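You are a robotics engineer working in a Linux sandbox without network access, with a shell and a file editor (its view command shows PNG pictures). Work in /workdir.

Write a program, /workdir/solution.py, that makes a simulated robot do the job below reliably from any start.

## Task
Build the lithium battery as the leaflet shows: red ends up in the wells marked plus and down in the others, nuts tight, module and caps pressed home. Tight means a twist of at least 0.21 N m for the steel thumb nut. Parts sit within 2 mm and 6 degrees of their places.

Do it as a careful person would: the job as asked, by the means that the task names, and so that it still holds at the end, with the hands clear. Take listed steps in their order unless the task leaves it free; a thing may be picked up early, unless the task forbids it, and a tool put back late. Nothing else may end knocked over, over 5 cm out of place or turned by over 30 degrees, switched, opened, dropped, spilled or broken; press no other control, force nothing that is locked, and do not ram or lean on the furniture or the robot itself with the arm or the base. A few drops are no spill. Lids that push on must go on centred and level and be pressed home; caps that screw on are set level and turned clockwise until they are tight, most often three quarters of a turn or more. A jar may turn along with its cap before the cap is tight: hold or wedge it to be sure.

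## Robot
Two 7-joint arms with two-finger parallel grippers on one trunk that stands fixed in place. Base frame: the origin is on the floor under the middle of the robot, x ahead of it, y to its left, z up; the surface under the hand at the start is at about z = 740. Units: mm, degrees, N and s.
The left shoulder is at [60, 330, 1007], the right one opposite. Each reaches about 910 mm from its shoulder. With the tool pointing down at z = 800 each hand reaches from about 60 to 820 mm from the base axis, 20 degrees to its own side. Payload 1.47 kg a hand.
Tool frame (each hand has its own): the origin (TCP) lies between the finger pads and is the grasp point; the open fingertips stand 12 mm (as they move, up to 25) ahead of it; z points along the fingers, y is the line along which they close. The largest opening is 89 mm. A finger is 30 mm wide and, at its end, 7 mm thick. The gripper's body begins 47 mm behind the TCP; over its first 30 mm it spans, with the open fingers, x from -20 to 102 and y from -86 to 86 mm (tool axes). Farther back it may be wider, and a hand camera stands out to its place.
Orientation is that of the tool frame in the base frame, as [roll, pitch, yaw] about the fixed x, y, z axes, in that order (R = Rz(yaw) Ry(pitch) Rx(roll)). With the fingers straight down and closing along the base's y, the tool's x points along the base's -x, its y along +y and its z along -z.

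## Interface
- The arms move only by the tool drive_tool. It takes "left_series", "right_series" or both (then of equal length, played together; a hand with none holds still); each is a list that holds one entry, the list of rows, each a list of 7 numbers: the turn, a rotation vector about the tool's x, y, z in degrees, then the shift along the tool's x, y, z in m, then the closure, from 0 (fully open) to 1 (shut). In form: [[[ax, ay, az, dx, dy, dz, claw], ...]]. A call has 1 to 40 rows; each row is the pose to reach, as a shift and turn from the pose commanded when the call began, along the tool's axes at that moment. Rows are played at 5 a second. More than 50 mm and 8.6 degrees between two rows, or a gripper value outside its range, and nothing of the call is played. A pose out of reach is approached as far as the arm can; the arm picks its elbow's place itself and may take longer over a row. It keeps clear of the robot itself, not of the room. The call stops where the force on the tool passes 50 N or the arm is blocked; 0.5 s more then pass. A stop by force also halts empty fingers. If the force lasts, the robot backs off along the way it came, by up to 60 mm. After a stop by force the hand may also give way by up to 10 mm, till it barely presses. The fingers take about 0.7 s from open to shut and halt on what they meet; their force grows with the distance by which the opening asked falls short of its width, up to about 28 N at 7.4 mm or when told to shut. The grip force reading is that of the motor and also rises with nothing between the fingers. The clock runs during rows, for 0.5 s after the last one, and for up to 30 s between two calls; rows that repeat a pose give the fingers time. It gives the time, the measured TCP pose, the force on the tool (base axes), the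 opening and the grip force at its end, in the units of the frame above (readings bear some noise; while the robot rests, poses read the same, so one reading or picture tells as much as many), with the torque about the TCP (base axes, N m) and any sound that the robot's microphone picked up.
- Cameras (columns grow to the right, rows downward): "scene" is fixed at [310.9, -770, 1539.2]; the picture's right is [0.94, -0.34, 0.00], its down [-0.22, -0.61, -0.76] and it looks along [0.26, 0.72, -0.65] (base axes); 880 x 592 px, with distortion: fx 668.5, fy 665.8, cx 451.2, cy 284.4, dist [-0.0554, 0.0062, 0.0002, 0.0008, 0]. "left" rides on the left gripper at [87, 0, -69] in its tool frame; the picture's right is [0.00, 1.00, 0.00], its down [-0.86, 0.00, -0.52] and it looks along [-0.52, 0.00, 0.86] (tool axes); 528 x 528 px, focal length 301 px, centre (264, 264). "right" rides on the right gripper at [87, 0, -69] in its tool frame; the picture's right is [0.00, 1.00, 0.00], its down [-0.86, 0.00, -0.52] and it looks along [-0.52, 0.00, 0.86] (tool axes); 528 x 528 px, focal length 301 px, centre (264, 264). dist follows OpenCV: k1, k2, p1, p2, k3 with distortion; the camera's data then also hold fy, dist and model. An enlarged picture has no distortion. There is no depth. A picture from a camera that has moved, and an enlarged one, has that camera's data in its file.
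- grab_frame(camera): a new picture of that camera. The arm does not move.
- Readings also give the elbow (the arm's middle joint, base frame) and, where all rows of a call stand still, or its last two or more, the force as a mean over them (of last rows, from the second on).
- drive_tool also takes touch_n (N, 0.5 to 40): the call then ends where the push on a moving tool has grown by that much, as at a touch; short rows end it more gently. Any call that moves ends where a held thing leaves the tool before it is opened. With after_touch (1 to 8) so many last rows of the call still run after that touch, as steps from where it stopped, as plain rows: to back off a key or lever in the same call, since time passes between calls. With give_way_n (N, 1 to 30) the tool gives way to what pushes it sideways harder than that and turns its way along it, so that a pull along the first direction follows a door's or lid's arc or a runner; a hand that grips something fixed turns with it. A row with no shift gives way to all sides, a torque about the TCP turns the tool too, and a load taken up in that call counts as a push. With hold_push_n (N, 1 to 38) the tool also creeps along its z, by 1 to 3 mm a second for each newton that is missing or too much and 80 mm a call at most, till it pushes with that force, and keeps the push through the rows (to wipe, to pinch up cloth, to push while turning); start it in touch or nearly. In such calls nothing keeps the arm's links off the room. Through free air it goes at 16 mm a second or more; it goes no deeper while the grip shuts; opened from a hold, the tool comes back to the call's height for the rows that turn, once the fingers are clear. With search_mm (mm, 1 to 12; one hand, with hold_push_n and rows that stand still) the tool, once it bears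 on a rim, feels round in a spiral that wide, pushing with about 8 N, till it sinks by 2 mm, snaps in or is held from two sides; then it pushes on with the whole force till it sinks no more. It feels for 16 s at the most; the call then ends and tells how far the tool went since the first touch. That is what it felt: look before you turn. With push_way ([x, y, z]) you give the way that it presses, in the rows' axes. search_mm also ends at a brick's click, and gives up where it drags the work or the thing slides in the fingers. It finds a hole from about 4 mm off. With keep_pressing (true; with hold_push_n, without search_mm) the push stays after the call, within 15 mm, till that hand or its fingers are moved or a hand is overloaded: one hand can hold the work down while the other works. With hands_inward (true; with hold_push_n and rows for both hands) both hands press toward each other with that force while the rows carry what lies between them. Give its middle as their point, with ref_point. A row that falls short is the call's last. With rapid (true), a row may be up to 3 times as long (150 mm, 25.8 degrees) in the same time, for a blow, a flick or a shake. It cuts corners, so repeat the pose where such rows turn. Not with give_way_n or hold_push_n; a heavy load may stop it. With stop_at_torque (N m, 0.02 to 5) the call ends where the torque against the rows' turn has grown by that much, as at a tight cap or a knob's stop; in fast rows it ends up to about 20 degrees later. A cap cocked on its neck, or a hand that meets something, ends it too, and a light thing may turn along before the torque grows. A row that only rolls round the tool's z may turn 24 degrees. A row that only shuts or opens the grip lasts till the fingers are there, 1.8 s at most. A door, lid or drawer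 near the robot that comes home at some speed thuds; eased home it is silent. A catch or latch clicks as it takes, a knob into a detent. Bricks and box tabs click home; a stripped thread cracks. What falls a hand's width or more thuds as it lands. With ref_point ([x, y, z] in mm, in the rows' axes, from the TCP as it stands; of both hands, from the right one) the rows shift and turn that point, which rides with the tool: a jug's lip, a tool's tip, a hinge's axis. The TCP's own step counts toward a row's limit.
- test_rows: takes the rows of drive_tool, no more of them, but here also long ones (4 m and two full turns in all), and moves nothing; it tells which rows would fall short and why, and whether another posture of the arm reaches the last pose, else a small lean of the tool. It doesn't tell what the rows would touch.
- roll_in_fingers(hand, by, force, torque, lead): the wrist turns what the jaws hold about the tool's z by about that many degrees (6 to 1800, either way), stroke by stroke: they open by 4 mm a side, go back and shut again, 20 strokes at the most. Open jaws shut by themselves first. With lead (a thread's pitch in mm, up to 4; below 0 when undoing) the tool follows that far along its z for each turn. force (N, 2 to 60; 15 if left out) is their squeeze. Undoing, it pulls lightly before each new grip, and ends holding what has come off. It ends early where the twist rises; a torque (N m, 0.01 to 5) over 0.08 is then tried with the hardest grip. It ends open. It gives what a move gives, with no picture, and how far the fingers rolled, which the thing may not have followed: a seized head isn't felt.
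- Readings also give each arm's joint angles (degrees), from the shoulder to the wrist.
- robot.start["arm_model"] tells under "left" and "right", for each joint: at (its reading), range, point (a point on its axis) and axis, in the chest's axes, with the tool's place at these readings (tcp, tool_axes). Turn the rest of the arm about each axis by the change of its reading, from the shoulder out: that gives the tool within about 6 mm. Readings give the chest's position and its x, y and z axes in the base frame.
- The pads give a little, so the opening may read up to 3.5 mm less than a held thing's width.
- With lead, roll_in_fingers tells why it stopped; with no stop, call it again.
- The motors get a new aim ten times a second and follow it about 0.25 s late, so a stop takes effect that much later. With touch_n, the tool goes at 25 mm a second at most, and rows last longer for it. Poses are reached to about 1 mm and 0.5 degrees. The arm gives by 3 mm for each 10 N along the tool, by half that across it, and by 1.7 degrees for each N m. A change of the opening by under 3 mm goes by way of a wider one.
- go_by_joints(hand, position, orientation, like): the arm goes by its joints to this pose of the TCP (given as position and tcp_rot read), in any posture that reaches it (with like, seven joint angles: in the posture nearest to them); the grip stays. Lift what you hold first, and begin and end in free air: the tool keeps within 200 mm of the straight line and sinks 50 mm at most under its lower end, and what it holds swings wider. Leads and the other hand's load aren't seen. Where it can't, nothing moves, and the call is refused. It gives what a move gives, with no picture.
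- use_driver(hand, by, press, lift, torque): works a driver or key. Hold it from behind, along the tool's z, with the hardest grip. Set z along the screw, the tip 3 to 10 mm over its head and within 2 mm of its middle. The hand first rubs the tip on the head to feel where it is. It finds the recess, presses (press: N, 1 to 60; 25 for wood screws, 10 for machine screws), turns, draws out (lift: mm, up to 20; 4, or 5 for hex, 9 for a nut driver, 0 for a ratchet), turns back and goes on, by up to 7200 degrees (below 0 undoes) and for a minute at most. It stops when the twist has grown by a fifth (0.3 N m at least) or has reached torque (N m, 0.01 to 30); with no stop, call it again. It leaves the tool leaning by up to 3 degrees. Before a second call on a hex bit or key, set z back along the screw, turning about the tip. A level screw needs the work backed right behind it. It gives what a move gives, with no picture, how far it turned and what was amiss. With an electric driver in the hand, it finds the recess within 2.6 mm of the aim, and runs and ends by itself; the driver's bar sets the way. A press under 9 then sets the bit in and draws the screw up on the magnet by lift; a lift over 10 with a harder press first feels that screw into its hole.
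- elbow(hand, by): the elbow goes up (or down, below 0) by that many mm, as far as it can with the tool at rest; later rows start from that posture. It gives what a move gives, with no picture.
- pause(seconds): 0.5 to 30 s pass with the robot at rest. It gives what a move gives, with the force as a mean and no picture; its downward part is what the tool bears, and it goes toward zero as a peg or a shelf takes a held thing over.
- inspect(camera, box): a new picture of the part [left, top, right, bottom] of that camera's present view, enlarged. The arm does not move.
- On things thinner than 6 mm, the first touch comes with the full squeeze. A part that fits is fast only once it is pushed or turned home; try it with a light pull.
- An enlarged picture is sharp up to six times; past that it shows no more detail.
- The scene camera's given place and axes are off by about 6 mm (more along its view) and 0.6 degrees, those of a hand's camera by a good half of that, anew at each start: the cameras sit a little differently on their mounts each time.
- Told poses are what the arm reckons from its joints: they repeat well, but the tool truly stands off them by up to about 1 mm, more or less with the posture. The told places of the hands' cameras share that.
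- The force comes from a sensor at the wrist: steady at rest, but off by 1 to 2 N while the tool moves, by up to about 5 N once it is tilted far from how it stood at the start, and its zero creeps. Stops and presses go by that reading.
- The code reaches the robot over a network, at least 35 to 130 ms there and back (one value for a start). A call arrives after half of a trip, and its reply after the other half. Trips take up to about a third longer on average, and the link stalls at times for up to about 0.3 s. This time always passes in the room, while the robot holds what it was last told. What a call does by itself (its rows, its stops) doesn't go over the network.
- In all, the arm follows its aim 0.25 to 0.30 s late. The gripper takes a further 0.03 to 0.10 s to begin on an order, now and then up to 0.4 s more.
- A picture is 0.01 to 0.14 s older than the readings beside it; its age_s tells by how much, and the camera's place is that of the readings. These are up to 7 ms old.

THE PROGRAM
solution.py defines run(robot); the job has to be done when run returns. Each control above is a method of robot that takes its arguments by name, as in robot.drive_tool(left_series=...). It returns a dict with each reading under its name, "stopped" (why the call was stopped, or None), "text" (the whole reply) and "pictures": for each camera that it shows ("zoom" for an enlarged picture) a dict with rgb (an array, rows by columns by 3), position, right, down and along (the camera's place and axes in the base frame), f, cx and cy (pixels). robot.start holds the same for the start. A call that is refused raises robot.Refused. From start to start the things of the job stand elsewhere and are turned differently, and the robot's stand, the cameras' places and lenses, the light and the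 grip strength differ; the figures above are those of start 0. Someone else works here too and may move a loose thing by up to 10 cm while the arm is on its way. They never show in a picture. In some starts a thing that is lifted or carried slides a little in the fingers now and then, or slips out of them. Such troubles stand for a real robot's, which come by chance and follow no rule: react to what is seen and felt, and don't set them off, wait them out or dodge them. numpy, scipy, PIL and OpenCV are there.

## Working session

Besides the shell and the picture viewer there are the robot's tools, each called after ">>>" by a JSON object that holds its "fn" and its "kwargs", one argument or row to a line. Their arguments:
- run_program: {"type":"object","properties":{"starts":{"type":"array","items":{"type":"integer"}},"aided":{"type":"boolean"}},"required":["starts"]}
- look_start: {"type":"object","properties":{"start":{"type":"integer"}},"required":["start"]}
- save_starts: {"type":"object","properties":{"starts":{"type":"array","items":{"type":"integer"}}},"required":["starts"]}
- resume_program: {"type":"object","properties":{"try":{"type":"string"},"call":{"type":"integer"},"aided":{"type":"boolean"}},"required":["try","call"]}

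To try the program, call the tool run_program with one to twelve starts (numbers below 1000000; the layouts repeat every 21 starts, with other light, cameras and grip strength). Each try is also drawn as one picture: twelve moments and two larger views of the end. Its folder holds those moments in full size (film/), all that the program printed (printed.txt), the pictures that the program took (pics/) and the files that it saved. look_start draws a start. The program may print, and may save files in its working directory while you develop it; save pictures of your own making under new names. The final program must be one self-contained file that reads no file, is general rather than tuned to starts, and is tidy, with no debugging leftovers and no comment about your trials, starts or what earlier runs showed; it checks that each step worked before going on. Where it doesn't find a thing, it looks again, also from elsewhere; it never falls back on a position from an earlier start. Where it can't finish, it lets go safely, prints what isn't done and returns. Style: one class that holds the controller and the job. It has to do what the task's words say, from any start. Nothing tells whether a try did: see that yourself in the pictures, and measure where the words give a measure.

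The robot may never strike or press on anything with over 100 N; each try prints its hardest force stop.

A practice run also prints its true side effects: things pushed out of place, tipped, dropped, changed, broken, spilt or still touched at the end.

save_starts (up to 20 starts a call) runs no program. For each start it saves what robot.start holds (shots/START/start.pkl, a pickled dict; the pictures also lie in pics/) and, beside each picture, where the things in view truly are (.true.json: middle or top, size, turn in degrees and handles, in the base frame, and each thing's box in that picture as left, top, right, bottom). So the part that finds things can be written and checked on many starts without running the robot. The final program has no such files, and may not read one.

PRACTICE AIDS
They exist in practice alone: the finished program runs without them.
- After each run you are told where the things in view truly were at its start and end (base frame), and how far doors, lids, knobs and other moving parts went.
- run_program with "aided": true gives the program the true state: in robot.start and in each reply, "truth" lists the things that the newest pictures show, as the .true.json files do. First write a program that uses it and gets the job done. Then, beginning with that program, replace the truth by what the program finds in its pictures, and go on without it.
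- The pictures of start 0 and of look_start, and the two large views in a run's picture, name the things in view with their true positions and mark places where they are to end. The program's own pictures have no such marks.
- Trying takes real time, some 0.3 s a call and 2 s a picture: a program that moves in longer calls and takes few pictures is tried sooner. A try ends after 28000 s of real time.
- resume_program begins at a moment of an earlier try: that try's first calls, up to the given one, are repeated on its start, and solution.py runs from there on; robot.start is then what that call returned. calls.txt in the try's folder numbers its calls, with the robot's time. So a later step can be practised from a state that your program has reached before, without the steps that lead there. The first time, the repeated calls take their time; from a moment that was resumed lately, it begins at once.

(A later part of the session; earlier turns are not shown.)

View /workdir/view/a.png

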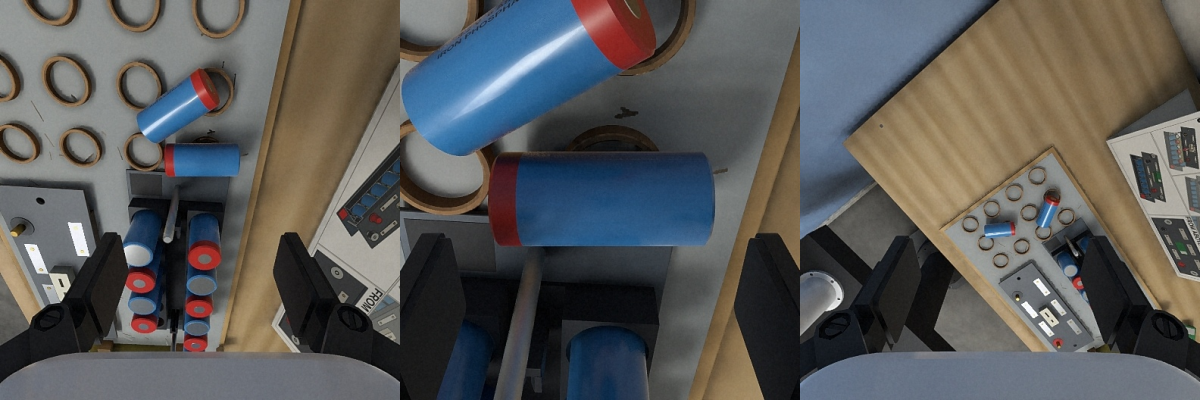

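```bash
cd /workdir && ls src dev | head -100 && wc -l src/*.py && diff -r dev/src_030 src | head -220
```

```text
dev:
base.py
both.sh
build.py
built.py
ds.py
e1.py
e2.py
e3.py
e30.py
e31.py
e32.py
e33.py
e34.py
e35.py
e36.py
e37.py
e38.py
e39.py
e4.py
e40.py
e41.py
e42.py
e43.py
e44.py
e45.py
e46.py
e47.py
e48.py
e49.py
e50.py
e51.py
e52.py
ed.py
fake.py
geo.py
kin.py
lay.py
mc.py
mc2.py
meas.py
meas2.py
meas3.py
model.py
mont.py
mv.py
off.py
p1.py
p2.py
p3.py
p4.py
p5.py
p6.py
p7.py
rv.py
src_021
src_023
src_025
src_026
src_027
src_028x
src_029x
src_030
st0.pkl
st1.pkl
st10.pkl
st11.pkl
st12.pkl
st13.pkl
st14.pkl
st15.pkl
st16.pkl
st17.pkl
st18.pkl
st19.pkl
st2.pkl
st20.pkl
st3.pkl
st4.pkl
st5.pkl
st6.pkl
st7.pkl
st8.pkl
st9.pkl
sv0.pkl
sv1.pkl
sv10.pkl
sv11.pkl
sv12.pkl
sv13.pkl
sv14.pkl
sv15.pkl
sv16.pkl
sv17.pkl
sv18.pkl
sv19.pkl
sv2.pkl
sv20.pkl
sv3.pkl
sv4.pkl
   340 src/a_head.py
   206 src/a_more.py
   139 src/b_core.py
   169 src/c_sight.py
   144 src/d_find.py
   174 src/e_look.py
   137 src/f_plan.py
   597 src/g_job.py
  1906 total
diff -r dev/src_030/d_find.py src/d_find.py
119a120,124
>         if model.kind == "divider" and 0.4 < thing.quality < 0.85:
>             slid = [varied(thing, pose=thing.pose @ shifted(slide * Y)) for slide in (-30, -20, -10, 10, 20, 30)]
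>             for trial in slid:
>                 self.fit([trial], views, 6, LOOSE if model.fallen else RESTING)
>             thing = max([thing, *slid], key=lambda trial: trial.merit)
diff -r dev/src_030/g_job.py src/g_job.py
90c90,91
<         self.load = Record(thing=thing, way=move.way, pose=shifted(slack) @ inverse(move.grip), origin=thing.pose)
---
>         self.load = Record(thing=thing, way=move.way, pose=shifted(slack) @ inverse(move.grip), origin=thing.pose,
>                            askew=False)
93c94
<         """Sees how the part sits in the fingers: as it was gripped, slid down a little, or plainly otherwise.
---
>         """Sees how the part sits in the fingers: as it was gripped, slid down a little, or askew.
97,98c98,99
<         thing, tool = self.load.thing, self.tool()
<         if thing.kind == "divider":
---
>         load, thing, tool = self.load, self.load.thing, self.tool()
>         if thing.kind == "divider" or load.askew:
99a101,121
>         drops = [self.backed_off(tool, -drop) @ load.pose for drop in (0, 4, 8, 15)]
>         trials = self.fit_load(drops[:3], views, 3, GRIPPED)
>         best = plain = max(trials, key=lambda trial: trial.quality + 0.1 * (trial is trials[0]))
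>         if plain.quality < 0.45:
>             pivot = (fingertip(load.way.width) - 10) * Z
>             swings = [tool @ shifted(slide * Z) @ about(load.pose, angle * Y, pivot)
>                       for angle, slide in lattice(np.arange(-96, 97, 12), (0, 10))]
>             best = max(self.fit_load(swings, views, 8, SLID), key=lambda trial: trial.quality * (trial.seen >= 16))
>         if best.seen >= 16 and best.quality > 0.7:
>             thing.pose, load.askew = best.pose, angle_between(best.pose[:3, 2], thing.pose[:3, 2]) > 12
>         elif plain.seen >= 16 and plain.quality < 0.35:
>             thing.pose, load.askew = drops[-1], True
>         load.pose = inverse(tool) @ thing.pose
>         if load.askew:
>             load.origin = self.refuge()
>             raise Trouble(f"the {thing.kind} hangs askew in the fingers")
> 
>     def fit_load(self, poses, views, reach, doubt):
>         """Fits of the load that start from each of the poses."""
>         thing = self.load.thing
>         trials = [varied(thing, pose=pose) for pose in poses]
101d122
<         trials = [varied(thing, pose=self.backed_off(tool, -drop) @ self.load.pose) for drop in (0, 4, 8)]
103,109c124
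<             self.fit([trial], views, 3, GRIPPED, tool)
<         best = max(trials, key=lambda trial: trial.quality + 0.1 * (trial is trials[0]))
<         if best.quality < 0.45:
<             best.pose = thing.pose
<             self.fit([best], views, 10, SLID, tool)
<         if best.seen >= 16 and best.quality > 0.7:
<             thing.pose, self.load.pose = best.pose, inverse(tool) @ best.pose
---
>             self.fit([trial], views, reach, doubt, self.tool())
110a126,135
>         return trials
> 
>     def refuge(self):
>         """A pose nearby in which the load can be set down the way that it sits in the fingers now."""
>         thing, relief = self.load.thing, self.relief_without(self.load.thing)
>         parks = [self.twins(thing.kind, park) for park in self.parks(thing.kind, relief, thing.pose[:3, 3])]
>         poses = np.concatenate([*parks, [self.load.origin]])
>         tools = poses @ inverse(self.load.pose)
>         costs = self.effort(self.hand, tools, self.load.way.points, relief, 60)[1] + length((poses - thing.pose)[:, :3, 3]) / 200
>         return poses[costs.argmin()] if costs.min() < np.inf else self.load.origin
123c148
<         self.come_down(pose @ inverse(self.load.pose), 2)
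---
>         self.come_down(pose @ inverse(self.load.pose), 20 if self.load.askew else 2)
```

```bash
cd /workdir && cat src/f_plan.py
```

```text
    # ------------------------------------------------------------ planning

    def room(self, hand, joints, relief):
        """By how much each posture keeps the arm off the things, the walls and the hooks on the left wall."""
        points = bones(self.arms[hand], joints)
        above = points[:, 2:7, 2] - under(relief, points[:, 2:7], 45) - 50
        ahead, aside = np.moveaxis(self.walls - points[..., :2], -1, 0) - GIRTHS - WALL_GAPS
        return np.c_[above, ahead, aside - np.interp(ahead, (925, 980), (0, 95))].min(1)

    def spacing(self, hand, joints):
        """By how much each posture keeps the arm off the resting one."""
        apart = length(bones(self.arms[hand], joints)[:, :, None] - self.arms[OTHER[hand]].resting)
        return (apart - np.r_[GIRTHS, [65] * 5] - GIRTHS[:, None] - 30).min((1, 2))

    def effort(self, hand, tools, points, relief, lift):
        """What it costs to come straight down to each tool pose, to take a part and to put one down; inf if it can't."""
        arm, keep = self.arms[hand], np.arange(len(tools))
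        for passes in (lambda poses: clearance(relief, poses, points.tips, 2) > -3.5,
                       lambda poses: np.isfinite(postures(arm, poses) + postures(arm, raised(poses, lift)))[:, 0],
                       lambda poses: clearance(relief, poses, points.back, 10) > 5,
                       lambda poses: clearance(relief, poses, points.front, 5) > 3,
                       lambda poses: self.room(hand, postures(arm, poses), relief) > 0,
                       lambda poses: self.room(hand, postures(arm, raised(poses, lift)), relief) > -10,
                       lambda poses: self.spacing(hand, postures(arm, raised(poses, lift))) > -10):
            keep = keep[passes(tools[keep])] if len(keep) else keep
        costs, tools = np.full((2, len(tools)), np.inf), tools[keep]
        joints = postures(arm, tools).T
        near, *around = (clearance(relief, tools, points.fingers, margin) for margin in (2, 4, 6))
        lean = angle_between(tools[:, :3, 2], -Z) / 55
        cost = (lean + lean ** 3 + 3 * abs(tools[:, 2, 1]) + (joints[0] / 65) ** 4 + (36 / joints[3]) ** 4
                + (joints[4] / 110) ** 2 + (15 / joints[5]) ** 2 + (joints[6] / 130) ** 4
                + (1.5, 0.7) @ (around < np.minimum(near - 3, 1.5)) + 0.25 * np.clip(3.5 - near, 0, 9)
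                + 1.5 * (clearance(relief, tools, points.front, 10) < 7)
                + np.maximum(1 - self.spacing(hand, joints.T) / 40, 0))
        for failed in self.failures:
            cost += 4 * (length((tools - failed)[:, :3, 3]) < 25) * (length((tools - failed)[:, :3, :3]).max(1) < 0.4)
        costs[:, keep] = np.where(near > [[1.5], [-3.5]], cost, np.inf)
        return costs

    @staticmethod
    def twins(kind, pose):
        """The poses that look the same as this one; a round part that lies gets some with a level y axis."""
        if SHAPES[kind].rotary and abs(pose[2, 2]) < 0.97:
            pose = pose @ turned(Z, np.degrees(np.arctan2(pose[2, 1], pose[2, 0])))
        return pose @ TWINS[kind]

    @staticmethod
    def lift(kind, pose):
        """How far a part is raised from a pose before it is carried off."""
        return max(CRUISE - placed(pose, SHAPES[kind].hull)[:, 2].min(), 50)

    def efforts(self, kind, pose, relief, wanted=True, limits=(69, 999), askew=0.62):
        """The costs of holding a part in a pose, by purpose (take, put), twin, hand and grip."""
        self.stay_in_touch()
        askew = 0.87 if kind == "divider" else askew
        twins, tables = self.twins(kind, pose), []
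        sizes = np.cumsum([len(way.grips) for way in PINCHES[kind]])
        for way, chosen in zip(PINCHES[kind], np.split(np.broadcast_to(wanted, (2, sizes[-1])), sizes[:-1], 1)):
            upward = np.moveaxis(twins[:, 2, :3] @ way.grips[:, :3, :3], 0, 1)
            sound = ((-upward[..., 2] > np.cos(np.radians(limits[0]))) & (abs(upward[..., 1]) < askew)
                     & (abs(inverse(way.grips)[:, 0, 3]) < limits[1]))
            tables.append(np.full((2, len(twins), 2, len(way.grips)), np.inf))
            for side, hand in enumerate(HANDS):
                twin, grip = np.nonzero(sound & chosen[side])
                if len(grip):
                    tables[-1][:, twin, side, grip] = way.costs[grip] / 2 + self.effort(
                        hand, twins[twin] @ way.grips[grip], way.points, relief, self.lift(kind, pose))
        return np.concatenate(tables, -1)

    def parks(self, kind, relief, near):
        """Poses in which a part can be set down on free, even ground."""
        model, poses = SHAPES[kind], []
        spots = placed(self.of_kind("tray")[0].pose, lattice(np.arange(-145, 200, 15), np.arange(-450, 451, 15), [0]))
        spots[:, 2] = self.floor(spots)
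        ring = turned(Z, np.arange(0, 360, 45))[:, :3, 0]
        spots = spots[(self.floor(spots[:, None] + 22 * ring) == spots[:, 2:]).all(1)
                      & (under(relief, spots, 22) < spots[:, 2] + 1)]
        merit = sum(under(relief, spots, margin) < spots[:, 2] + 13 for margin in (30, 45, 60, 80, 100))
        merit = merit - length(spots[:, :2] - near[:2]) / 150
        for _ in range(20):
            spot = spots[merit.argmax()]
            merit[length(spots - spot) < 75] = -np.inf
            for turn in PARK_TURNS[kind]:
                pose = shifted(spot - spun(turn, model.hull)[:, 2].min() * Z) @ turn
                points = placed(pose, model.hull)
                if (under(relief, points, 6) < spot[2] + 1).all() and (self.floor(points) == spot[2]).all():
                    poses.append(pose)
        return poses

    def plan(self, things, goal, handicaps=(0,), ahead=(), hands=HANDS):
        """The first move of the cheapest way that brings one of the things to the goal, with stops if need be.

        `ahead` lists what will have been built by then; given that, the move is always one to a stop.
        `hands` are those that may begin.
        """
        kind = things[0].kind
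        staying = [thing for thing in self.things if thing.pose[2, 3] < CRUISE + 50]
        relief = relief_of([*ahead, *(thing for thing in staying if thing.kind != kind or not self.on_holder(thing))])
        finish = self.efforts(kind, goal, relief, limits=LEAN_LIMITS[kind])[0].min(0)
        starts = np.array([self.efforts(kind, thing.pose, self.relief_without(thing))[0].min(0) + handicap
                           for thing, handicap in zip(things, handicaps)])
        starts += [[0.7 * (hand != self.hand) if hand in hands else np.inf] for hand in HANDS]
        stops, puts, parks, middle = [goal], np.array([finish]), None, (things[np.argmin(handicaps)].pose + goal)[:3, 3] / 2
        for depth, wanted in enumerate((None, np.isfinite(finish) | np.isfinite(starts).any(0), True)):
            if depth:
                parks = parks or self.parks(kind, relief, middle)
                tables = np.array([self.efforts(kind, park, relief, wanted, askew=0.2 if SHAPES[kind].rotary else 0.62).min(1) for park in parks])
                takes, sets = np.moveaxis(tables.reshape(-1, 2, *finish.shape), 1, 0)
                places = np.reshape(parks, (-1, 1, 1, 4, 4))[..., :3, 3]
                sets = sets + length(places - middle) / 400 + 1.5 * (places[..., 0] < self.brink + SAFELY_IN)
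                stops, puts = [goal] + parks, np.r_[finish[None], sets + np.inf]
                for _ in range(depth ** 2):
                    puts[1:] = sets + (takes + puts.min(0)).min((1, 2), keepdims=True) + REGRIP_COST
            if ahead:
                puts[0] = np.inf
            totals = starts + puts.min(0)
            if totals.min() < min(handicaps) + 9 + 12 * depth:
                break
        if not np.isfinite(totals.min()):
            raise NoGrip(f"no way was found to bring the {kind} to its place")
        which, side, grip = np.unravel_index(totals.argmin(), totals.shape)
        stop, only = puts[:, side, grip].argmin(), np.zeros(finish.shape, bool)
        only[side, grip] = True
        relief = self.relief_without(things[which])
        ends = [self.twins(kind, pose)[self.efforts(kind, pose, relief, only)[purpose, :, side, grip].argmin()]
                for purpose, pose in enumerate((things[which].pose, stops[stop]))]
        way, grip = [(way, pose) for way in PINCHES[kind] for pose in way.grips][grip]
        return Record(thing=things[which], hand=HANDS[side], way=way, grip=grip, start=ends[0], end=ends[1],
                      final=stop == 0, cost=totals.min())

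    def on_holder(self, thing, margin=10):
        offset = placed(inverse(self.holder.pose), thing.pose[:3, 3])
        return (abs(offset[:2]) < SHAPES["holder"].solids[0, 3:5] + margin).all()

    def relief_without(self, thing):
        return relief_of([other for other in self.things if other is not thing])
```

```bash
cd /workdir && sed -n 1,330p src/g_job.py
```

```text
    # ------------------------------------------------------------ handling

    @staticmethod
    def backed_off(tool, distance):
        """The tool pose raised by a distance along the planes of its pads."""
        upward = Z - tool[2, 1] * tool[:3, 1]
        return shifted(distance * upward / max(upward[2], 0.2)) @ tool

    def come_down(self, tool, overshoot=0, target=None):
        """Comes down to a tool pose, by touch where anything is near; returns how far short of it the hand ends."""
        points, load = self.outside(), self.load and self.load.thing
        guard = np.clip(10 - clearance(self.relief_without(load), tool[None], points, 10)[0], 15, 110)
        self.move(raised(self.backed_off(tool, min(guard, 30)), max(guard - 30, 0)))
        if target:
            self.expect(target, [self.look_at(target)], 0.4)
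        return self.feel(self.backed_off(tool, min(guard, 30)), self.backed_off(tool, -overshoot)) - overshoot

    def draw_back(self):
        """Raises the hand and its load to the height at which it travels."""
        start = self.backed_off(self.tool(), 30)
        self.move(start, raised(start, max(CRUISE - placed(start, self.outside())[:, 2].min(), 15)))

    def skimming(self, stations, end, relief, margin=6):
        """Tool poses that hold the load just clear of everything, for rows of x, y and progress toward a posture."""
        start = self.read("joint angles")
        tools = tool_of(self.arms[self.hand], start + stations[:, 2:] * (end - start))
        tools[:, :3, 3] = stations * (1, 1, 0) - spun(tools, self.load.pose[:3, 3])
        return raised(tools, SKIM - clearance(relief, tools, self.outside(), margin)[:, None])

    def fits_arm(self, tools, relief):
        """Which tool poses the arm can take without coming near anything."""
        joints = postures(self.arms[self.hand], tools, slack=3)
        fits = np.isfinite(joints[:, 0])
        fits[fits] = (self.room(self.hand, joints[fits], relief) > -10) & (self.spacing(self.hand, joints[fits]) > -20)
        return fits

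    def low_way(self, tool, relief):
        """The way to a tool pose on which the load is least high, and least near to other things and the table's edge."""
        end, ends = self.posture(tool), (np.array([self.tool(), tool]) @ self.load.pose)[:, :2, 3]
        spots = np.r_[ends, lattice(*map(np.arange, ends.min(0) - 130, ends.max(0) + 130, (12, 12)))]
        apart = length(spots[2:, None] - ends)
        stations = np.c_[spots, np.r_[0, 1, apart[:, 0] / apart.sum(1)]]
        tools, wider = (self.skimming(stations, end, relief, margin) for margin in (6, 16))
        heights = placed(tools @ self.load.pose, self.load.thing.shape.hull)[..., 2].min(1)
        risks = (1 + ((heights - self.floor(stations)) / 30) ** 2 + 0.5 * (self.floor(stations) == TABLE)
                 + np.minimum(wider - tools, 30)[:, 2, 3] / 15 + 1e3 * ~self.fits_arm(tools, relief))
        stations = stations[cheapest_route(spots, heights, risks * np.interp(spots[:, 0] - self.brink, (0, SAFELY_IN), (6, 1)))]
        turn = abs(end - self.read("joint angles")).max()
        run = np.r_[0, np.cumsum(length(np.diff(stations, axis=0) * (1, 1, 1.6 * turn + 0.01)))]
        marks = np.linspace(0, run[-1], 2 * int(run[-1] / 13) + 3)
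        tools = self.skimming(np.transpose([np.interp(marks, run, column) for column in stations.T]), end, relief)
        tools[:, 2, 3] = maximum_filter1d(tools[:, 2, 3], 5)
        return tools[::2]

    def carry_to(self, tool, above):
        """Carries the load to a height above a tool pose: low and slowly, so that it has not far to fall."""
        relief = self.relief_without(self.load.thing)
        above = max(above, SKIM - clearance(relief, tool[None], self.outside(), 5)[0])
        way = self.low_way(raised(tool, above), relief)
        way[-1, 2, 3] = max(way[-1, 2, 3], tool[2, 3] + above)
        if not self.fits_arm(way, relief).all():
            self.draw_back()
            self.travel(raised(tool, self.lift(self.load.thing.kind, tool @ self.load.pose)))
            way = []
        self.move(*way, raised(tool, above), step=16)

    def take(self, move, overshoot=0):
        """Grips a part as planned, after a last look at it; with an overshoot the fingertips feel for the ground."""
        thing = move.thing
        self.use(move.hand)
        self.open_to(move.way.opening)
        thing.pose = move.start
        self.travel(raised(thing.pose @ move.grip, self.lift(thing.kind, thing.pose)))
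        views = [self.look(), self.look_at(thing)]
        for other in list(self.things):
            if other.kind in PINCHES and length((other.pose - thing.pose)[:3, 3]) < 170 + other.shape.size:
                self.expect(other, views, 0.45 if other is thing else 0.25)
        tool = thing.pose @ move.grip
        self.failures.append(tool)
        thing.examined = False
        if self.come_down(tool, overshoot, thing) > 2.5:
            raise Trouble(f"the fingers met something on their way to the {thing.kind}")
        self.open_to(move.way.width - 9 if overshoot else 0)
        if not max(move.way.width - 4.5, 0.8) < self.read("finger_gap") < move.way.width + 2.5:
            self.forget(thing)
            self.mistaken.append(thing.pose[:3, 3])
            raise Trouble(f"the fingers did not close on the {thing.kind}")
        slack = (inverse(self.tool()) @ tool)[:3, 3] * (1, 0, 1)
        self.load = Record(thing=thing, way=move.way, pose=shifted(slack) @ inverse(move.grip), origin=thing.pose,
                           askew=False)

    def check_load(self, views):
        """Sees how the part sits in the fingers: as it was gripped, slid down a little, or askew.

        The divider shows only its edge and is taken to sit as it was gripped.
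        """
        load, thing, tool = self.load, self.load.thing, self.tool()
        if thing.kind == "divider" or load.askew:
            return
        drops = [self.backed_off(tool, -drop) @ load.pose for drop in (0, 4, 8, 15)]
        trials = self.fit_load(drops[:3], views, 3, GRIPPED)
        best = plain = max(trials, key=lambda trial: trial.quality + 0.1 * (trial is trials[0]))
        if plain.quality < 0.45:
            pivot = (fingertip(load.way.width) - 10) * Z
            swings = [tool @ shifted(slide * Z) @ about(load.pose, angle * Y, pivot)
                      for angle, slide in lattice(np.arange(-96, 97, 12), (0, 10))]
            best = max(self.fit_load(swings, views, 8, SLID), key=lambda trial: trial.quality * (trial.seen >= 16))
        if best.seen >= 16 and best.quality > 0.7:
            thing.pose, load.askew = best.pose, angle_between(best.pose[:3, 2], thing.pose[:3, 2]) > 12
        elif plain.seen >= 16 and plain.quality < 0.35:
            thing.pose, load.askew = drops[-1], True
        load.pose = inverse(tool) @ thing.pose
        if load.askew:
            load.origin = self.refuge()
            raise Trouble(f"the {thing.kind} hangs askew in the fingers")

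    def fit_load(self, poses, views, reach, doubt):
        """Fits of the load that start from each of the poses."""
        thing = self.load.thing
        trials = [varied(thing, pose=pose) for pose in poses]
        self.forget(thing)
        for trial in trials:
            self.fit([trial], views, reach, doubt, self.tool())
        self.things.append(thing)
        return trials

    def refuge(self):
        """A pose nearby in which the load can be set down the way that it sits in the fingers now."""
        thing, relief = self.load.thing, self.relief_without(self.load.thing)
        parks = [self.twins(thing.kind, park) for park in self.parks(thing.kind, relief, thing.pose[:3, 3])]
        poses = np.concatenate([*parks, [self.load.origin]])
        tools = poses @ inverse(self.load.pose)
        costs = self.effort(self.hand, tools, self.load.way.points, relief, 60)[1] + length((poses - thing.pose)[:, :3, 3]) / 200
        return poses[costs.argmin()] if costs.min() < np.inf else self.load.origin

    def release(self):
        """Lets go of the load and draws back; returns the part."""
        thing, opening, self.load = self.load.thing, self.load.way.opening, None
        self.failures.pop()
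        self.open_to(opening)
        self.draw_back()
        return thing

    def put_down(self, pose):
        self.carry_to(pose @ inverse(self.load.pose), 15)
        self.check_load([self.look_at(self.load.thing)])
        self.come_down(pose @ inverse(self.load.pose), 20 if self.load.askew else 2)
        self.release().pose = pose

    def attempt(self, *steps):
        """Does each of the steps as far as it goes."""
        for step in steps:
            try:
                step()
            except Trouble as trouble:
                print(f"Trouble: {trouble}")

    def recover(self, trouble):
        """Puts back whatever is held, clears the hand and looks everything over again."""
        print(f"Trouble: {trouble}")
        self.attempt(self.get_clear, self.get_clear, self.let_go, self.find_parts)

    def get_clear(self):
        if self.opening[self.hand] == 0 and not self.load:
            self.open_to(min(self.read("finger_gap") + 12, WIDEST))
        if placed(self.tool(), self.outside())[:, 2].min() < CRUISE - 5:
            self.draw_back()
        if self.load:
            self.put_down(self.load.origin)

    def choose(self, kind, goal):
        """The next move that brings a part of this kind toward the goal.  What may lie anyhow is examined first."""
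        things = self.of_kind(kind)
        if not things:
            raise Trouble(f"no {kind} is in sight")
        for thing in things:
            if not thing.examined and (kind in SMALL_PARTS or kind == "cell" and abs(thing.pose[2, 2]) < 0.95):
                self.examine(thing)
        return self.plan(things, goal, [self.handicap(thing, goal) for thing in things])

    def handicap(self, thing, goal):
        """A cell that lies on the holder goes first, then those the right way up, and of them the nearest."""
        if thing.kind != "cell":
            return 0
        wrong = thing.pose[2, 2] > -0.9 if goal[2, 2] < 0 else thing.pose[2, 2] < -0.9
        return 20 * wrong + 3 * (not self.on_holder(thing, (112, 45))) - 60 * self.on_holder(thing)

    def make_room(self):
        """Moves small parts away from beside the holder while the hand can still get at them."""
        lid = dict(SEATS)["lid"]
        built = Record(pose=self.holder.pose, shape=joined(SHAPES["holder"], SHAPES["lid"], lid))
        relief = relief_of([built, *self.of_kind("tray"), *self.of_kind("leaflet")])
        for thing in [thing for thing in self.things if thing.kind in SMALL_PARTS]:
            if length((thing.pose - built.pose)[:3, 3]) > 260 or self.efforts(thing.kind, thing.pose, relief)[0].min() < 4:
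                continue
            if not thing.examined:
                self.examine(thing)
            try:
                move = self.plan([thing], built.pose @ dict(SEATS)[thing.kind], ahead=[built])
            except NoGrip:
                continue
            self.take(move)
            self.put_down(move.end)

    # ------------------------------------------------------------ parts that have fallen awkwardly

    def retrieve(self, kind, goal):
        """Gets hold of a part for which there is no plain plan, or else shoves it to where there is one."""
        for thing in self.of_kind(kind):
            if kind == "divider" and self.pick_up(thing):
                return self.hand_over(goal)
            if self.shove(thing):
                self.forget(thing)
                raise Trouble(f"the {kind} had to be shoved clear")
        raise Trouble(f"no hand can get at the {kind}")

    def pick_up(self, thing):
        """Takes a fallen divider by its faces or by its long edges; returns whether there is room for that."""
        relief, moves = self.relief_without(thing), []
        for way, hand in product((*PINCHES["divider"], EDGEWISE), HANDS):
            upright = np.flatnonzero((thing.pose @ way.grips)[:, 2, 2] < -0.5)
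            tools = thing.pose @ way.grips[upright]
            costs = self.effort(hand, tools, way.points, relief, 140)[0] + way.costs[upright] * (way is EDGEWISE)
            costs += np.clip(8 - clearance(relief, tools, way.points.fingers, 2), 0, 8) * (way is EDGEWISE)
            moves += [Record(thing=thing, hand=hand, way=way, start=thing.pose, grip=grip, cost=cost)
                      for grip, cost in zip(way.grips[upright], costs) if cost < np.inf]
        if moves:
            move = min(moves, key=lambda move: move.cost)
            self.take(move, 9 * (move.way is EDGEWISE))
        return bool(moves)

    def offer(self, goal, obstacle):
        """Holds the divider upright in the air so that the other hand can take it on; returns that hand's move."""
        thing, giver = self.load.thing, self.hand
        tools = shifted((500, self.holder.pose[1, 3], 1000)) @ rolled([0, 180], 24) @ inverse(self.load.pose)
        tools = tools[self.fits_arm(tools, self.relief_without(thing)) & (tools[:, 2, 2] < 0.1)]
        for tool in tools[np.argsort(tools[:, 1, 2] * self.arms[giver].points[1, 1])][:10]:
            obstacle.pose, upright = tool, levelled(tool @ self.load.pose, 1000)
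            thing.pose = upright
            self.things.append(obstacle)
            try:
                move = self.plan([thing], goal, hands=[OTHER[giver]])
            except NoGrip:
                continue
            finally:
                self.forget(obstacle)
            self.travel(tool)
            return move
        raise Trouble("the divider cannot be handed over")

    def hand_over(self, goal):
        """Passes the divider to the other hand, which takes it by its upper edge; returns that move."""
        giver, load = self.hand, self.load
        solids = np.r_[finger_solids(load.way.width), hand_solids(load.way.width)]
        obstacle = Record(kind="hand", shape=shape("hand", [(solids, [np.zeros((0, 16))])], None, None))
        self.draw_back()
        move = self.offer(goal, obstacle)
        self.things.append(obstacle)
        self.hand, self.load = move.hand, None
        try:
            self.take(move)
        except Trouble:
            self.attempt(self.get_clear, self.rest)
            self.hand, self.load = giver, load
            raise
        finally:
            self.forget(obstacle)
        self.hand, load, self.load = giver, varied(self.load, origin=goal), None
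        self.attempt(partial(self.open_to, WIDEST), lambda: self.move(self.tool() @ shifted(-110 * Z)), self.rest)
        self.hand, self.load = move.hand, load
        return move

    def shove(self, thing):
        """Pushes a part with the shut fingertips to the nearest place where it can be gripped, if there is one."""
        relief, crowded, points = self.relief_without(thing), relief_of(self.things), hand_points(0)
        heading, tilt, lean = lattice(np.arange(0, 360, 15), (-15, 0, 15, 30, 45), (-30, -15, 0, 15, 30)).T
        turns = tool_at(0 * Z, heading, tilt) @ turned(X, lean) @ shifted(-fingertip(0) * Z)
        for distance, angle in lattice((25, 50, 90, 140, 200), np.arange(0, 360, 15)):
            self.stay_in_touch()
            way = turned(Z, angle)[:3, 0]
            steps = shifted(np.outer(np.linspace(0, distance, distance // 12), way))
            if (clearance(relief, steps @ thing.pose, thing.shape.core, 0).min() < 0
                    or way[0] < -0.1 and (steps[-1] @ thing.pose)[0, 3] < self.brink + SAFELY_IN):
                continue
            behind = (spun(thing.pose, thing.shape.hull) @ way).min() - 20
            for hand in HANDS:
                tools = shifted(thing.pose[:3, 3] + behind * way) @ turns
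                costs = self.effort(hand, tools, points, crowded, 100)[0]
                for step in shifted(12 * way) @ steps:
                    tools, costs = tools[costs < np.inf], costs[costs < np.inf]
                    costs += self.effort(hand, step @ tools, points, relief, 100)[0]
                if (costs < np.inf).any() and self.efforts(thing.kind, steps[-1] @ thing.pose, relief)[0].min() < np.inf:
                    tool = tools[costs.argmin()]
                    self.use(hand)
                    self.open_to(1)
                    self.travel(raised(tool, 130))
                    if self.come_down(tool) < 6:
                        self.feel(shifted(12 * way) @ steps[-1] @ tool, force=8)
                    self.failures.append(tool)
                    return True
        return False

    # ------------------------------------------------------------ the job

    def line_up(self, seat):
        """Looks at the holder and at the load, and returns the tool pose that seats the one on the other."""
        views = [self.look(), self.look_at(self.load.thing)]
        self.check_load(views)
        self.find_holder(views)
        return self.holder.pose @ seat @ inverse(self.load.pose)

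    def carry(self, seat, above):
        """Carries the load to a height above its seat, wherever the holder stands by then."""
        tool, self.offered = self.holder.pose @ seat @ inverse(self.load.pose), True
        for _ in range(3):
            self.carry_to(tool, above)
            expected, tool = tool, self.line_up(seat)
            if length((tool - expected)[:3, 3]) < 3.5:
                return tool
        raise Trouble("the holder does not stay in its place")

    def lower_onto(self, seat, above, within, step=4.5):
        """Lowers the load by touch till it is within a height of its seat, trying a little aside if it is not."""
        for nudge in NUDGES:
            tool = shifted(nudge) @ self.carry(seat, above)
            end = raised(tool, -2)
            if (self.feel(raised(tool, above - 2), end, step=step) < within + 2
                    or self.feel(end, force=8, step=1.5) < within + 2):
                return
```

```bash
cd /workdir && sed -n 331,600p src/g_job.py
```

```text
        raise Trouble(f"the {self.load.thing.kind} does not go into its place")

    def sits(self, kind, seat):
        """Whether a part is seen in its place, from where the hand is or from two more sides; the divider from aside."""
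        thing = Record(kind=kind, shape=SEATED[kind], pose=self.holder.pose @ seat)
        for wish in (None, (0, 0), (0, 55))[kind == "divider":]:
            if wish:
                self.aim(thing.pose[:3, 3], 280, *wish)
            views = [self.look(), self.look_at(thing)]
            self.things.append(thing)
            self.follow(self.holder, views)
            self.forget(thing)
            thing.pose = goal = self.holder.pose @ seat
            there = self.follow(thing, views, 4, (3, 3, 0.3, 2, 2, 2), least=0.72 if kind == "divider" else 0.5)
            if there and length((thing.pose - goal)[:3, 3]) < 2.5 and angle_between(thing.pose[:3, 2], goal[:3, 2]) < 5:
                return True
        return False

    def confirm(self, thing, seat):
        self.forget(thing)
        if not self.sits(thing.kind, seat):
            raise Trouble(f"the {thing.kind} does not sit in its place")
        self.attach(thing.kind, seat)

    def attach(self, kind, seat):
        """Makes a part in its place a piece of the holder."""
        self.seated.append((kind, seat))
        self.to_come[kind] -= 1
        self.offered = False
        self.holder.shape = joined(self.holder.shape, SEATED[kind], seat)

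    def fit_cell(self, seat):
        self.lower_onto(seat, 32, 4)
        self.confirm(self.release(), seat)

    def fit_divider(self, seat):
        """Sets one corner into its slot first, and slides it against the slot's end so that the other corner clears."""
        for nudge in NUDGES[1:4]:
            tool, free = shifted(nudge) @ self.carry(seat, 50), self.read("ft_force")
            across, along = self.holder.pose[:3, :2].T
            along = along * np.sign(along @ tool[:3, 2] + 1e-3)
            dipped = about(tool, 4 * np.cross(Z, along), self.holder.pose[:3, 3] + 100 * along + 9 * Z)
            if self.feel(*[shifted(height * Z - 3 * along) @ dipped for height in (42, 24)]) > 3:
                continue
            centred = shifted(0.45 * ((self.read("ft_force") - free) @ across) * across)
            dipped, tool = centred @ dipped, centred @ tool
            self.move(shifted(24 * Z + along) @ dipped, shifted(21 * Z + 0.5 * along) @ tool, step=2, dwell=2)
            if self.feel(raised(tool, -1), force=7) < 9:
                return self.confirm(self.release(), seat)
        raise Trouble("the divider does not go into its slots")

    def fit_lid(self, seat):
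        self.lower_onto(seat, 26, 2.5)
        self.confirm(self.release(), seat)

    def fit_module(self, seat):
        self.lower_onto(seat, 20, 12, step=2)
        self.snap_home(seat, 22, search_mm=3)

    def fit_cap(self, seat):
        self.lower_onto(seat, 25, 4, step=3)
        self.snap_home(seat, 15)

    def snap_home(self, seat, force, **options):
        """Presses the load till it snaps; if no snap is heard, the fingertips press it once more."""
        if not self.snaps:
            self.press(force, **options)
        thing = self.release()
        if not self.snaps:
            self.follow(thing, [self.look_at(thing)], 6, LOOSE)
            if length((thing.pose - self.holder.pose @ seat)[:2, 3]) > 3:
                raise Trouble(f"the {thing.kind} has missed its place")
            self.press_top(thing.kind, seat)
        self.confirm(thing, seat)

    def press_top(self, kind, seat):
        """Presses a part home with the shut fingertips."""
        top = (self.holder.pose @ seat)[:3, 3] + SHAPES[kind].hull[:, 2].max() * Z
        self.use_nearer(top)
        tools = tool_at(top, self.bearing(top), np.array([0, 8, 16, 24])) @ shifted(-fingertip(0) * Z)
        tool = tools[np.isfinite(postures(self.arms[self.hand], raised(tools, 60))[:, 0]).argmax()]
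        tool = raised(tool, 15 * abs(tool[2, 0]))
        self.open_to(0)
        self.travel(raised(tool, 40))
        self.move(raised(tool, 14))
        self.feel(raised(tool, -2), step=2)
        self.press(30)
        short = self.tool()[2, 3] - tool[2, 3]
        self.draw_back()
        self.open_to(50)
        if not self.snaps and not -3 < short < 1.5:
            raise Trouble(f"the {kind} does not snap home")

    def take_over(self, kind, seat):
        """Accepts a part that has got into its place in spite of trouble; returns whether there is one."""
        goal, known = self.holder.pose @ seat, self.things
        self.things = [thing for thing in known if thing.kind != kind or length((thing.pose - goal)[:3, 3]) > 15]
        if kind == "nut" or len(self.of_kind(kind)) == self.to_come[kind] or not self.sits(kind, seat):
            self.things = known
            return False
        if kind in SMALL_PARTS:
            self.press_top(kind, seat)
        self.attach(kind, seat)
        return True

    def bring(self, kind, seat):
        """Brings one part into its place, by way of stops if need be."""
        if self.offered and self.take_over(kind, seat):
            return None
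        for _ in range(8):
            goal = raised(self.holder.pose @ seat, 6 * (kind == "divider"))
            try:
                move = self.choose(kind, goal)
                self.take(move)
            except NoGrip:
                move = self.retrieve(kind, goal)
            if move.final:
                self.snaps = 0
                return getattr(self, "fit_" + kind.split()[-1])(seat @ inverse(goal) @ move.end)
            self.put_down(move.end)
        raise Trouble(f"the {kind} was set down too often")

    # ------------------------------------------------------------ nuts

    def round_nut(self, centre):
        """The tool pose round a nut, wound back for a clockwise stroke."""
        return tool_at(centre + 22.8 * Z, self.bearing(centre) + STROKE / 2)

    def roll(self, angle, gap, pace=23.9, **options):
        """Sets the fingers, and then rolls the tool about its z; clockwise it follows the thread."""
        angles = np.linspace(0, angle, int(abs(angle) / pace) + 2)
        return self.drive(np.outer(angles, [0, 0, 1, 0, 0, PITCH / 360 * (angle > 0)]), gap, **options)

    def stroke(self, angle, gap=23, **options):
        """Turns the nut between the fingers, opens them and winds back; returns whether the turn was stopped."""
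        start = self.aimed[self.hand]
        stopped = self.roll(angle, gap, **options)["stopped"]
        self.roll(60 - (turn_of(inverse(start) @ self.aimed[self.hand])[2] + 60) % 360, NUT_OPENING)
        return stopped

    def fit_nut(self, seat):
        """Sets a nut on its stud and turns it till the thread holds it against a light pull."""
        goal = self.holder.pose @ seat
        winding = turn_of(self.round_nut(goal[:3, 3]) @ self.load.pose @ inverse(goal))[2]
        self.lower_onto(raised(seat, THREAD_LENGTH) @ turned(Z, winding), 14, 5, step=2)
        self.press(5, search_mm=3)
        load, self.load = self.load, None
        self.stroke(STROKE, 0, pace=8, hold_push_n=2, ref_point=load.pose[:3, 3].tolist())
        tool = self.round_nut(load.thing.pose[:3, 3])
        for _ in range(3):
            self.move(tool)
            self.stroke(STROKE, hold_push_n=2)
            self.move(tool)
            self.open_to(0)
            if self.move(raised(tool, 3), step=0.5, dwell=2, touch_n=3):
                self.open_to(NUT_OPENING)
                self.draw_back()
                self.forget(load.thing)
                return self.attach("nut", seat)
            self.feel(raised(tool, -1), step=1)
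            self.open_to(NUT_OPENING)
        self.open_to(0)
        self.load, load.pose = load, inverse(tool) @ shifted(load.thing.pose[:3, 3])
        raise Trouble("the nut does not take the thread")

    def gauge_nut(self, seat):
        """Looks at a nut on its stud from two sides; returns its middle and how far it is above the lid."""
        for _ in range(3):
            centre, views = (self.holder.pose @ seat)[:3, 3], []
            if np.isnan(postures(self.arms[self.hand], raised(self.round_nut(centre), 50))[0]):
                self.use(OTHER[self.hand])
            self.open_to(NUT_OPENING)
            for turn in (180, 0):
                self.travel(raised(self.round_nut(centre), 50) @ turned(Z, turn))
                views += [self.look(), self.look(centre, 50)]
            self.find_holder(views)
            lid, nut = (Record(kind=kind, shape=SHAPES[kind], pose=self.holder.pose @ pose)
                        for kind, pose in (("lid", dict(SEATS)["lid"]), ("nut", raised(seat, 3))))
            if (length(nut.pose[:3, 3] - centre) < 15 and self.follow(lid, views, 3, (1, 1, 1, 1, 0.3, 1))
                    and self.follow(nut, views, 6, (1, 1, 6, 1, 1, 0.1))):
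                return nut.pose[:3, 3], (inverse(lid.pose) @ nut.pose)[2, 3] + LID_SEAT - seat[2, 3]
        raise Trouble("the nut cannot be seen on its stud")

    def run_down(self, seat):
        """Turns a nut till it is just above the lid: one nut alone would lever the lid's other end up."""
        for _ in range(5):
            centre, gap = self.gauge_nut(seat)
            if gap < 1.3:
                return
            self.come_down(self.round_nut(centre))
            angle = (gap - 0.75) / PITCH * 360
            for share in np.diff(np.r_[0:angle:STROKE, angle]):
                self.stroke(share)
            self.draw_back()
        raise Trouble("the nut does not run down")

    def twist(self):
        """The greatest steady twist that the nut stands while the pads creep over one of its teeth."""
        start, loose, twists = self.aimed[self.hand], self.read("moment")[2], [0]
        while len(twists) < 13 and max(twists) < FIRM - 0.04:
            self.drive([[0, 0, 0, 0, 0, 0]] + [[0, 0, 3, 0, 0, 0]] * 3, 0)
            twists.append(self.read("moment")[2] - loose)
        self.open_to(NUT_OPENING)
        self.move(start)
        return max(twists)

    def tighten(self, seat):
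        """Turns a nut till it bears, then as firmly as the fingers can, and feels that it is tight."""
        self.come_down(self.round_nut(self.gauge_nut(seat)[0]))
        for _ in range(5):
            if self.stroke(STROKE, 0, pace=8, stop_at_torque=BEARING):
                break
        for _ in range(3):
            self.stroke(STROKE, 0, pace=8, stop_at_torque=FIRM)
            if self.twist() > TIGHT:
                return self.draw_back()
        raise Trouble("the nut does not get tight")

    # ------------------------------------------------------------ the whole

    def persist(self, step, *arguments):
        """Does a step, and again after any trouble, till the troubles become too many or repeat themselves."""
        troubles = Counter()
        while True:
            try:
                return step(*arguments)
            except Trouble as trouble:
                troubles[str(trouble)] += 1
                if troubles[str(trouble)] == 5 or sum(troubles.values()) == 10:
                    raise
                self.recover(trouble)

    def steps(self):
        """The job in the leaflet's order: what each step achieves, its method and its arguments."""
        first, second = (seat for kind, seat in SEATS if kind == "nut")
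        steps = []
        for kind, seat in SEATS:
            steps += [("", self.make_room)] * (kind == "cell")
            steps += [(f"{kind} in its place", self.bring, kind, seat)]
            steps += [("nut run down", self.run_down, seat)] * (kind == "nut")
            steps += [("nut tight", self.tighten, each) for each in (second, first, second) if seat is second]
        return steps

    def let_go(self):
        """Sets down what is still held, right below the hand."""
        if self.load:
            tool = self.tool()
            self.feel(raised(tool, TABLE - placed(tool, self.outside())[:, 2].min()), step=9)
            self.release()

    def build(self):
        steps = self.steps()
        self.attempt(self.unfold)
        try:
            self.find_station()
            self.persist(self.find_parts)
            for name, *step in steps[len(self.done):]:
                self.persist(*step)
                self.done.append(name)
        except Trouble as trouble:
            left = Counter(name for name, *_ in steps[len(self.done):] if name)
            print(f"Stopped, as {trouble}.  Not done:", ", ".join(f"{name} ({count} x)" for name, count in left.items()))
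        self.attempt(self.get_clear, self.let_go, self.rest)


def run(robot):
    BatteryBuilder(robot).build()
```

```bash
cd /workdir && cat src/b_core.py; nproc; free -g | head -2
```

```text
    def __init__(self, robot):
        self.robot, self.readings = robot, dict(robot.start)
        chest = shifted(robot.start["chest position"])
        chest[:3, :3] = np.transpose(robot.start["chest axes"])
        self.arms, self.eye, self.mount, self.opening, self.aimed = {}, {}, {}, {}, {}
        self.bias, self.settled, self.snaps = {hand: np.zeros(3) for hand in HANDS}, False, 0
        for self.hand in HANDS:
            picture = robot.start["pictures"][self.hand]
            self.arms[self.hand] = arm_of(robot.start["arm_model"][self.hand], chest)
            self.eye[self.hand] = Record(pose=inverse(self.tool()) @ camera_of(picture), f=picture["f"],
                                         half=len(picture["rgb"]) / 2)
            self.mount[self.hand], self.opening[self.hand], self.aimed[self.hand] = np.eye(4), WIDEST, self.tool()
        self.things, self.seated, self.to_come = [], [], dict(COUNTS)
        self.load, self.holder, self.offered = None, None, False
        self.walls, self.brink = np.full(2, np.inf), -np.inf
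        self.failures, self.mistaken, self.surveys, self.done, self.called = [], [], 0, [], time.monotonic()

    # ------------------------------------------------------------ motion of the working hand

    def read(self, name):
        return np.array(self.readings[f"{self.hand}_{name}"], float)

    def tool(self):
        return frame(Rotation.from_euler("xyz", self.read("tcp_rot"), degrees=True).as_rotvec(degrees=True),
                     self.read("position") + self.bias[self.hand])

    def call(self, control, aim=None, may_stop=False, **arguments):
        """Uses a control, keeps track of aim and load, and raises Trouble if the call is refused or cut short."""
        try:
            reply = getattr(self.robot, control)(**arguments)
        except self.robot.Refused as refusal:
            raise Refusal(f"{control} was refused: {refusal}")
        self.readings.update(reply)
        self.called = time.monotonic()
        self.snaps += "heard: snap" in reply["text"]
        self.settled = aim is None
        if reply["stopped"] or "hold_push_n" in arguments:
            aim = self.tool() @ shifted(-GIVE * (self.read("ft_force") @ self.tool()[:3, :3]))
        if aim is not None:
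            self.aimed[self.hand] = aim
        if self.load:
            self.load.thing.pose = self.tool() @ self.load.pose
            if self.read("finger_gap") < max(self.load.way.width - 6, 0.8) or "left the" in str(reply["stopped"]):
                lost, self.load = self.load.thing, None
                self.forget(lost)
                raise Trouble(f"the {lost.kind} slipped out of the fingers")
        if reply["stopped"] and not may_stop:
            raise Trouble(f"the {self.hand} hand was stopped: {reply['stopped']}")
        return reply

    def stay_in_touch(self):
        """Keeps the link to the robot alive during long computations."""
        if time.monotonic() - self.called > 15:
            self.call("pause", seconds=0.5)

    def drive(self, rows, gap=None, **options):
        """Plays rows of turns and shifts (mm) from the pose aimed at last, with an opening of the fingers."""
        gap = self.opening[self.hand] = self.opening[self.hand] if gap is None else gap
        series = [[*np.multiply(row, [1, 1, 1, 1e-3, 1e-3, 1e-3]).tolist(), float(1 - gap / WIDEST)] for row in rows]
        aim = self.aimed[self.hand] @ frame(rows[-1][:3], rows[-1][3:])
        return self.call("drive_tool", aim, bool(options), **{f"{self.hand}_series": [series]}, **options)

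    def move(self, *tools, step=45.0, dwell=0, **options):
        """Drives the tool along straight lines through the poses, `step` mm a row; returns whether it was stopped."""
        poses = [self.aimed[self.hand]]
        for tool in tools:
            turn, shift = turn_of(inverse(poses[-1]) @ tool), (tool - poses[-1])[:3, 3]
            shares = np.linspace(0, 1, int(max(length(shift) / step, length(turn) / 8)) + 2)[1:, None]
            poses += [*shifted(shares * shift) @ poses[-1] @ frame(shares * turn)]
        for stretch in np.array_split(poses[1:] + poses[-1:] * dwell, (len(poses) + dwell) // 23 + 1):
            rows = inverse(self.aimed[self.hand]) @ stretch
            if self.drive(np.c_[turn_of(rows), rows[:, :3, 3]], **options)["stopped"]:
                return True
        return False

    def feel(self, *tools, force=4, step=4.5):
        """Moves slowly through the poses till something is touched; returns how far above the last one it ends."""
        self.move(*tools, step=step, touch_n=force)
        return self.tool()[2, 3] - tools[-1][2, 3]

    def press(self, force, **options):
        """Pushes straight down with a force, and eases off again."""
        self.drive(np.zeros((6, 6)), hold_push_n=force, push_way=(-self.tool()[2, :3]).tolist(), **options)
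        self.move(self.tool())

    def open_to(self, gap):
        if gap != self.opening[self.hand]:
            self.drive(np.zeros((1, 6)), gap)

    def go(self, joints, tool=None):
        """Goes to a posture by the joints, or by rows along the same way if that is refused."""
        arm, start = self.arms[self.hand], self.read("joint angles")
        tool = tool_of(arm, joints) if tool is None else tool
        try:
            self.call("go_by_joints", tool, hand=self.hand, position=(tool[:3, 3] - self.bias[self.hand]).tolist(),
                      like=joints.tolist(), orientation=Rotation.from_matrix(tool[:3, :3]).as_euler("xyz", degrees=True).tolist())
        except Refusal:
            self.move(*tool_of(arm, np.linspace(start, joints, int(abs(joints - start).max() / 5) + 2))[1:-1], tool)

    def outside(self):
        """Points on the hand and its load, in the tool's axes."""
        points = hand_points(float(self.read("finger_gap")))
        load = [placed(self.load.pose, self.load.thing.shape.hull)] if self.load else []
        return np.vstack([points.fingers, points.front, points.back, *load])

    def leeway(self, route, points, relief):
        """By how much a way through postures keeps the points of the hand, and the arm, off everything."""
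        path = np.linspace(route[:-1], route[1:], 70).reshape(-1, 7)
        return min(clearance(relief, tool_of(self.arms[self.hand], path), points, 12).min(),
                   self.room(self.hand, path, relief).min() + 25,
                   np.interp(self.spacing(self.hand, path).min(), (-100, 0), (1, SKIM + 3)))

    def posture(self, tool):
        joints = postures(self.arms[self.hand], tool, slack=5)
        if np.isnan(joints[0]):
            raise Trouble(f"the {self.hand} hand cannot reach {tool[:3, 3].round()}")
        return joints

    def travel(self, tool):
        """Goes to a tool pose through free air, in an arch if the straight way is too low."""
        start, end = self.read("joint angles"), self.posture(tool)
        points, relief = self.outside(), self.relief_without(self.load and self.load.thing)
        routes = [[start, end]] + [[start, (start + end) / 2 - arch * np.eye(7)[1], end] for arch in (6, 14, 26)]
        margins = [self.leeway(route, points, relief) for route in routes]
        if max(margins) < 0:
            raise Trouble(f"no free way leads to {tool[:3, 3].round()}")
        for joints in routes[np.argmax(margins)][1:-1]:
            self.go(joints)
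        self.go(end, tool)

    def rest(self):
        self.travel(tool_of(self.arms[self.hand], self.arms[self.hand].rest))

    def use(self, hand):
        """Makes a hand the working one; the other goes to rest."""
        if hand != self.hand:
            self.rest()
            self.hand = hand

2
               total        used        free      shared  buff/cache   available
Mem:               3           0           3           0           0           3
```

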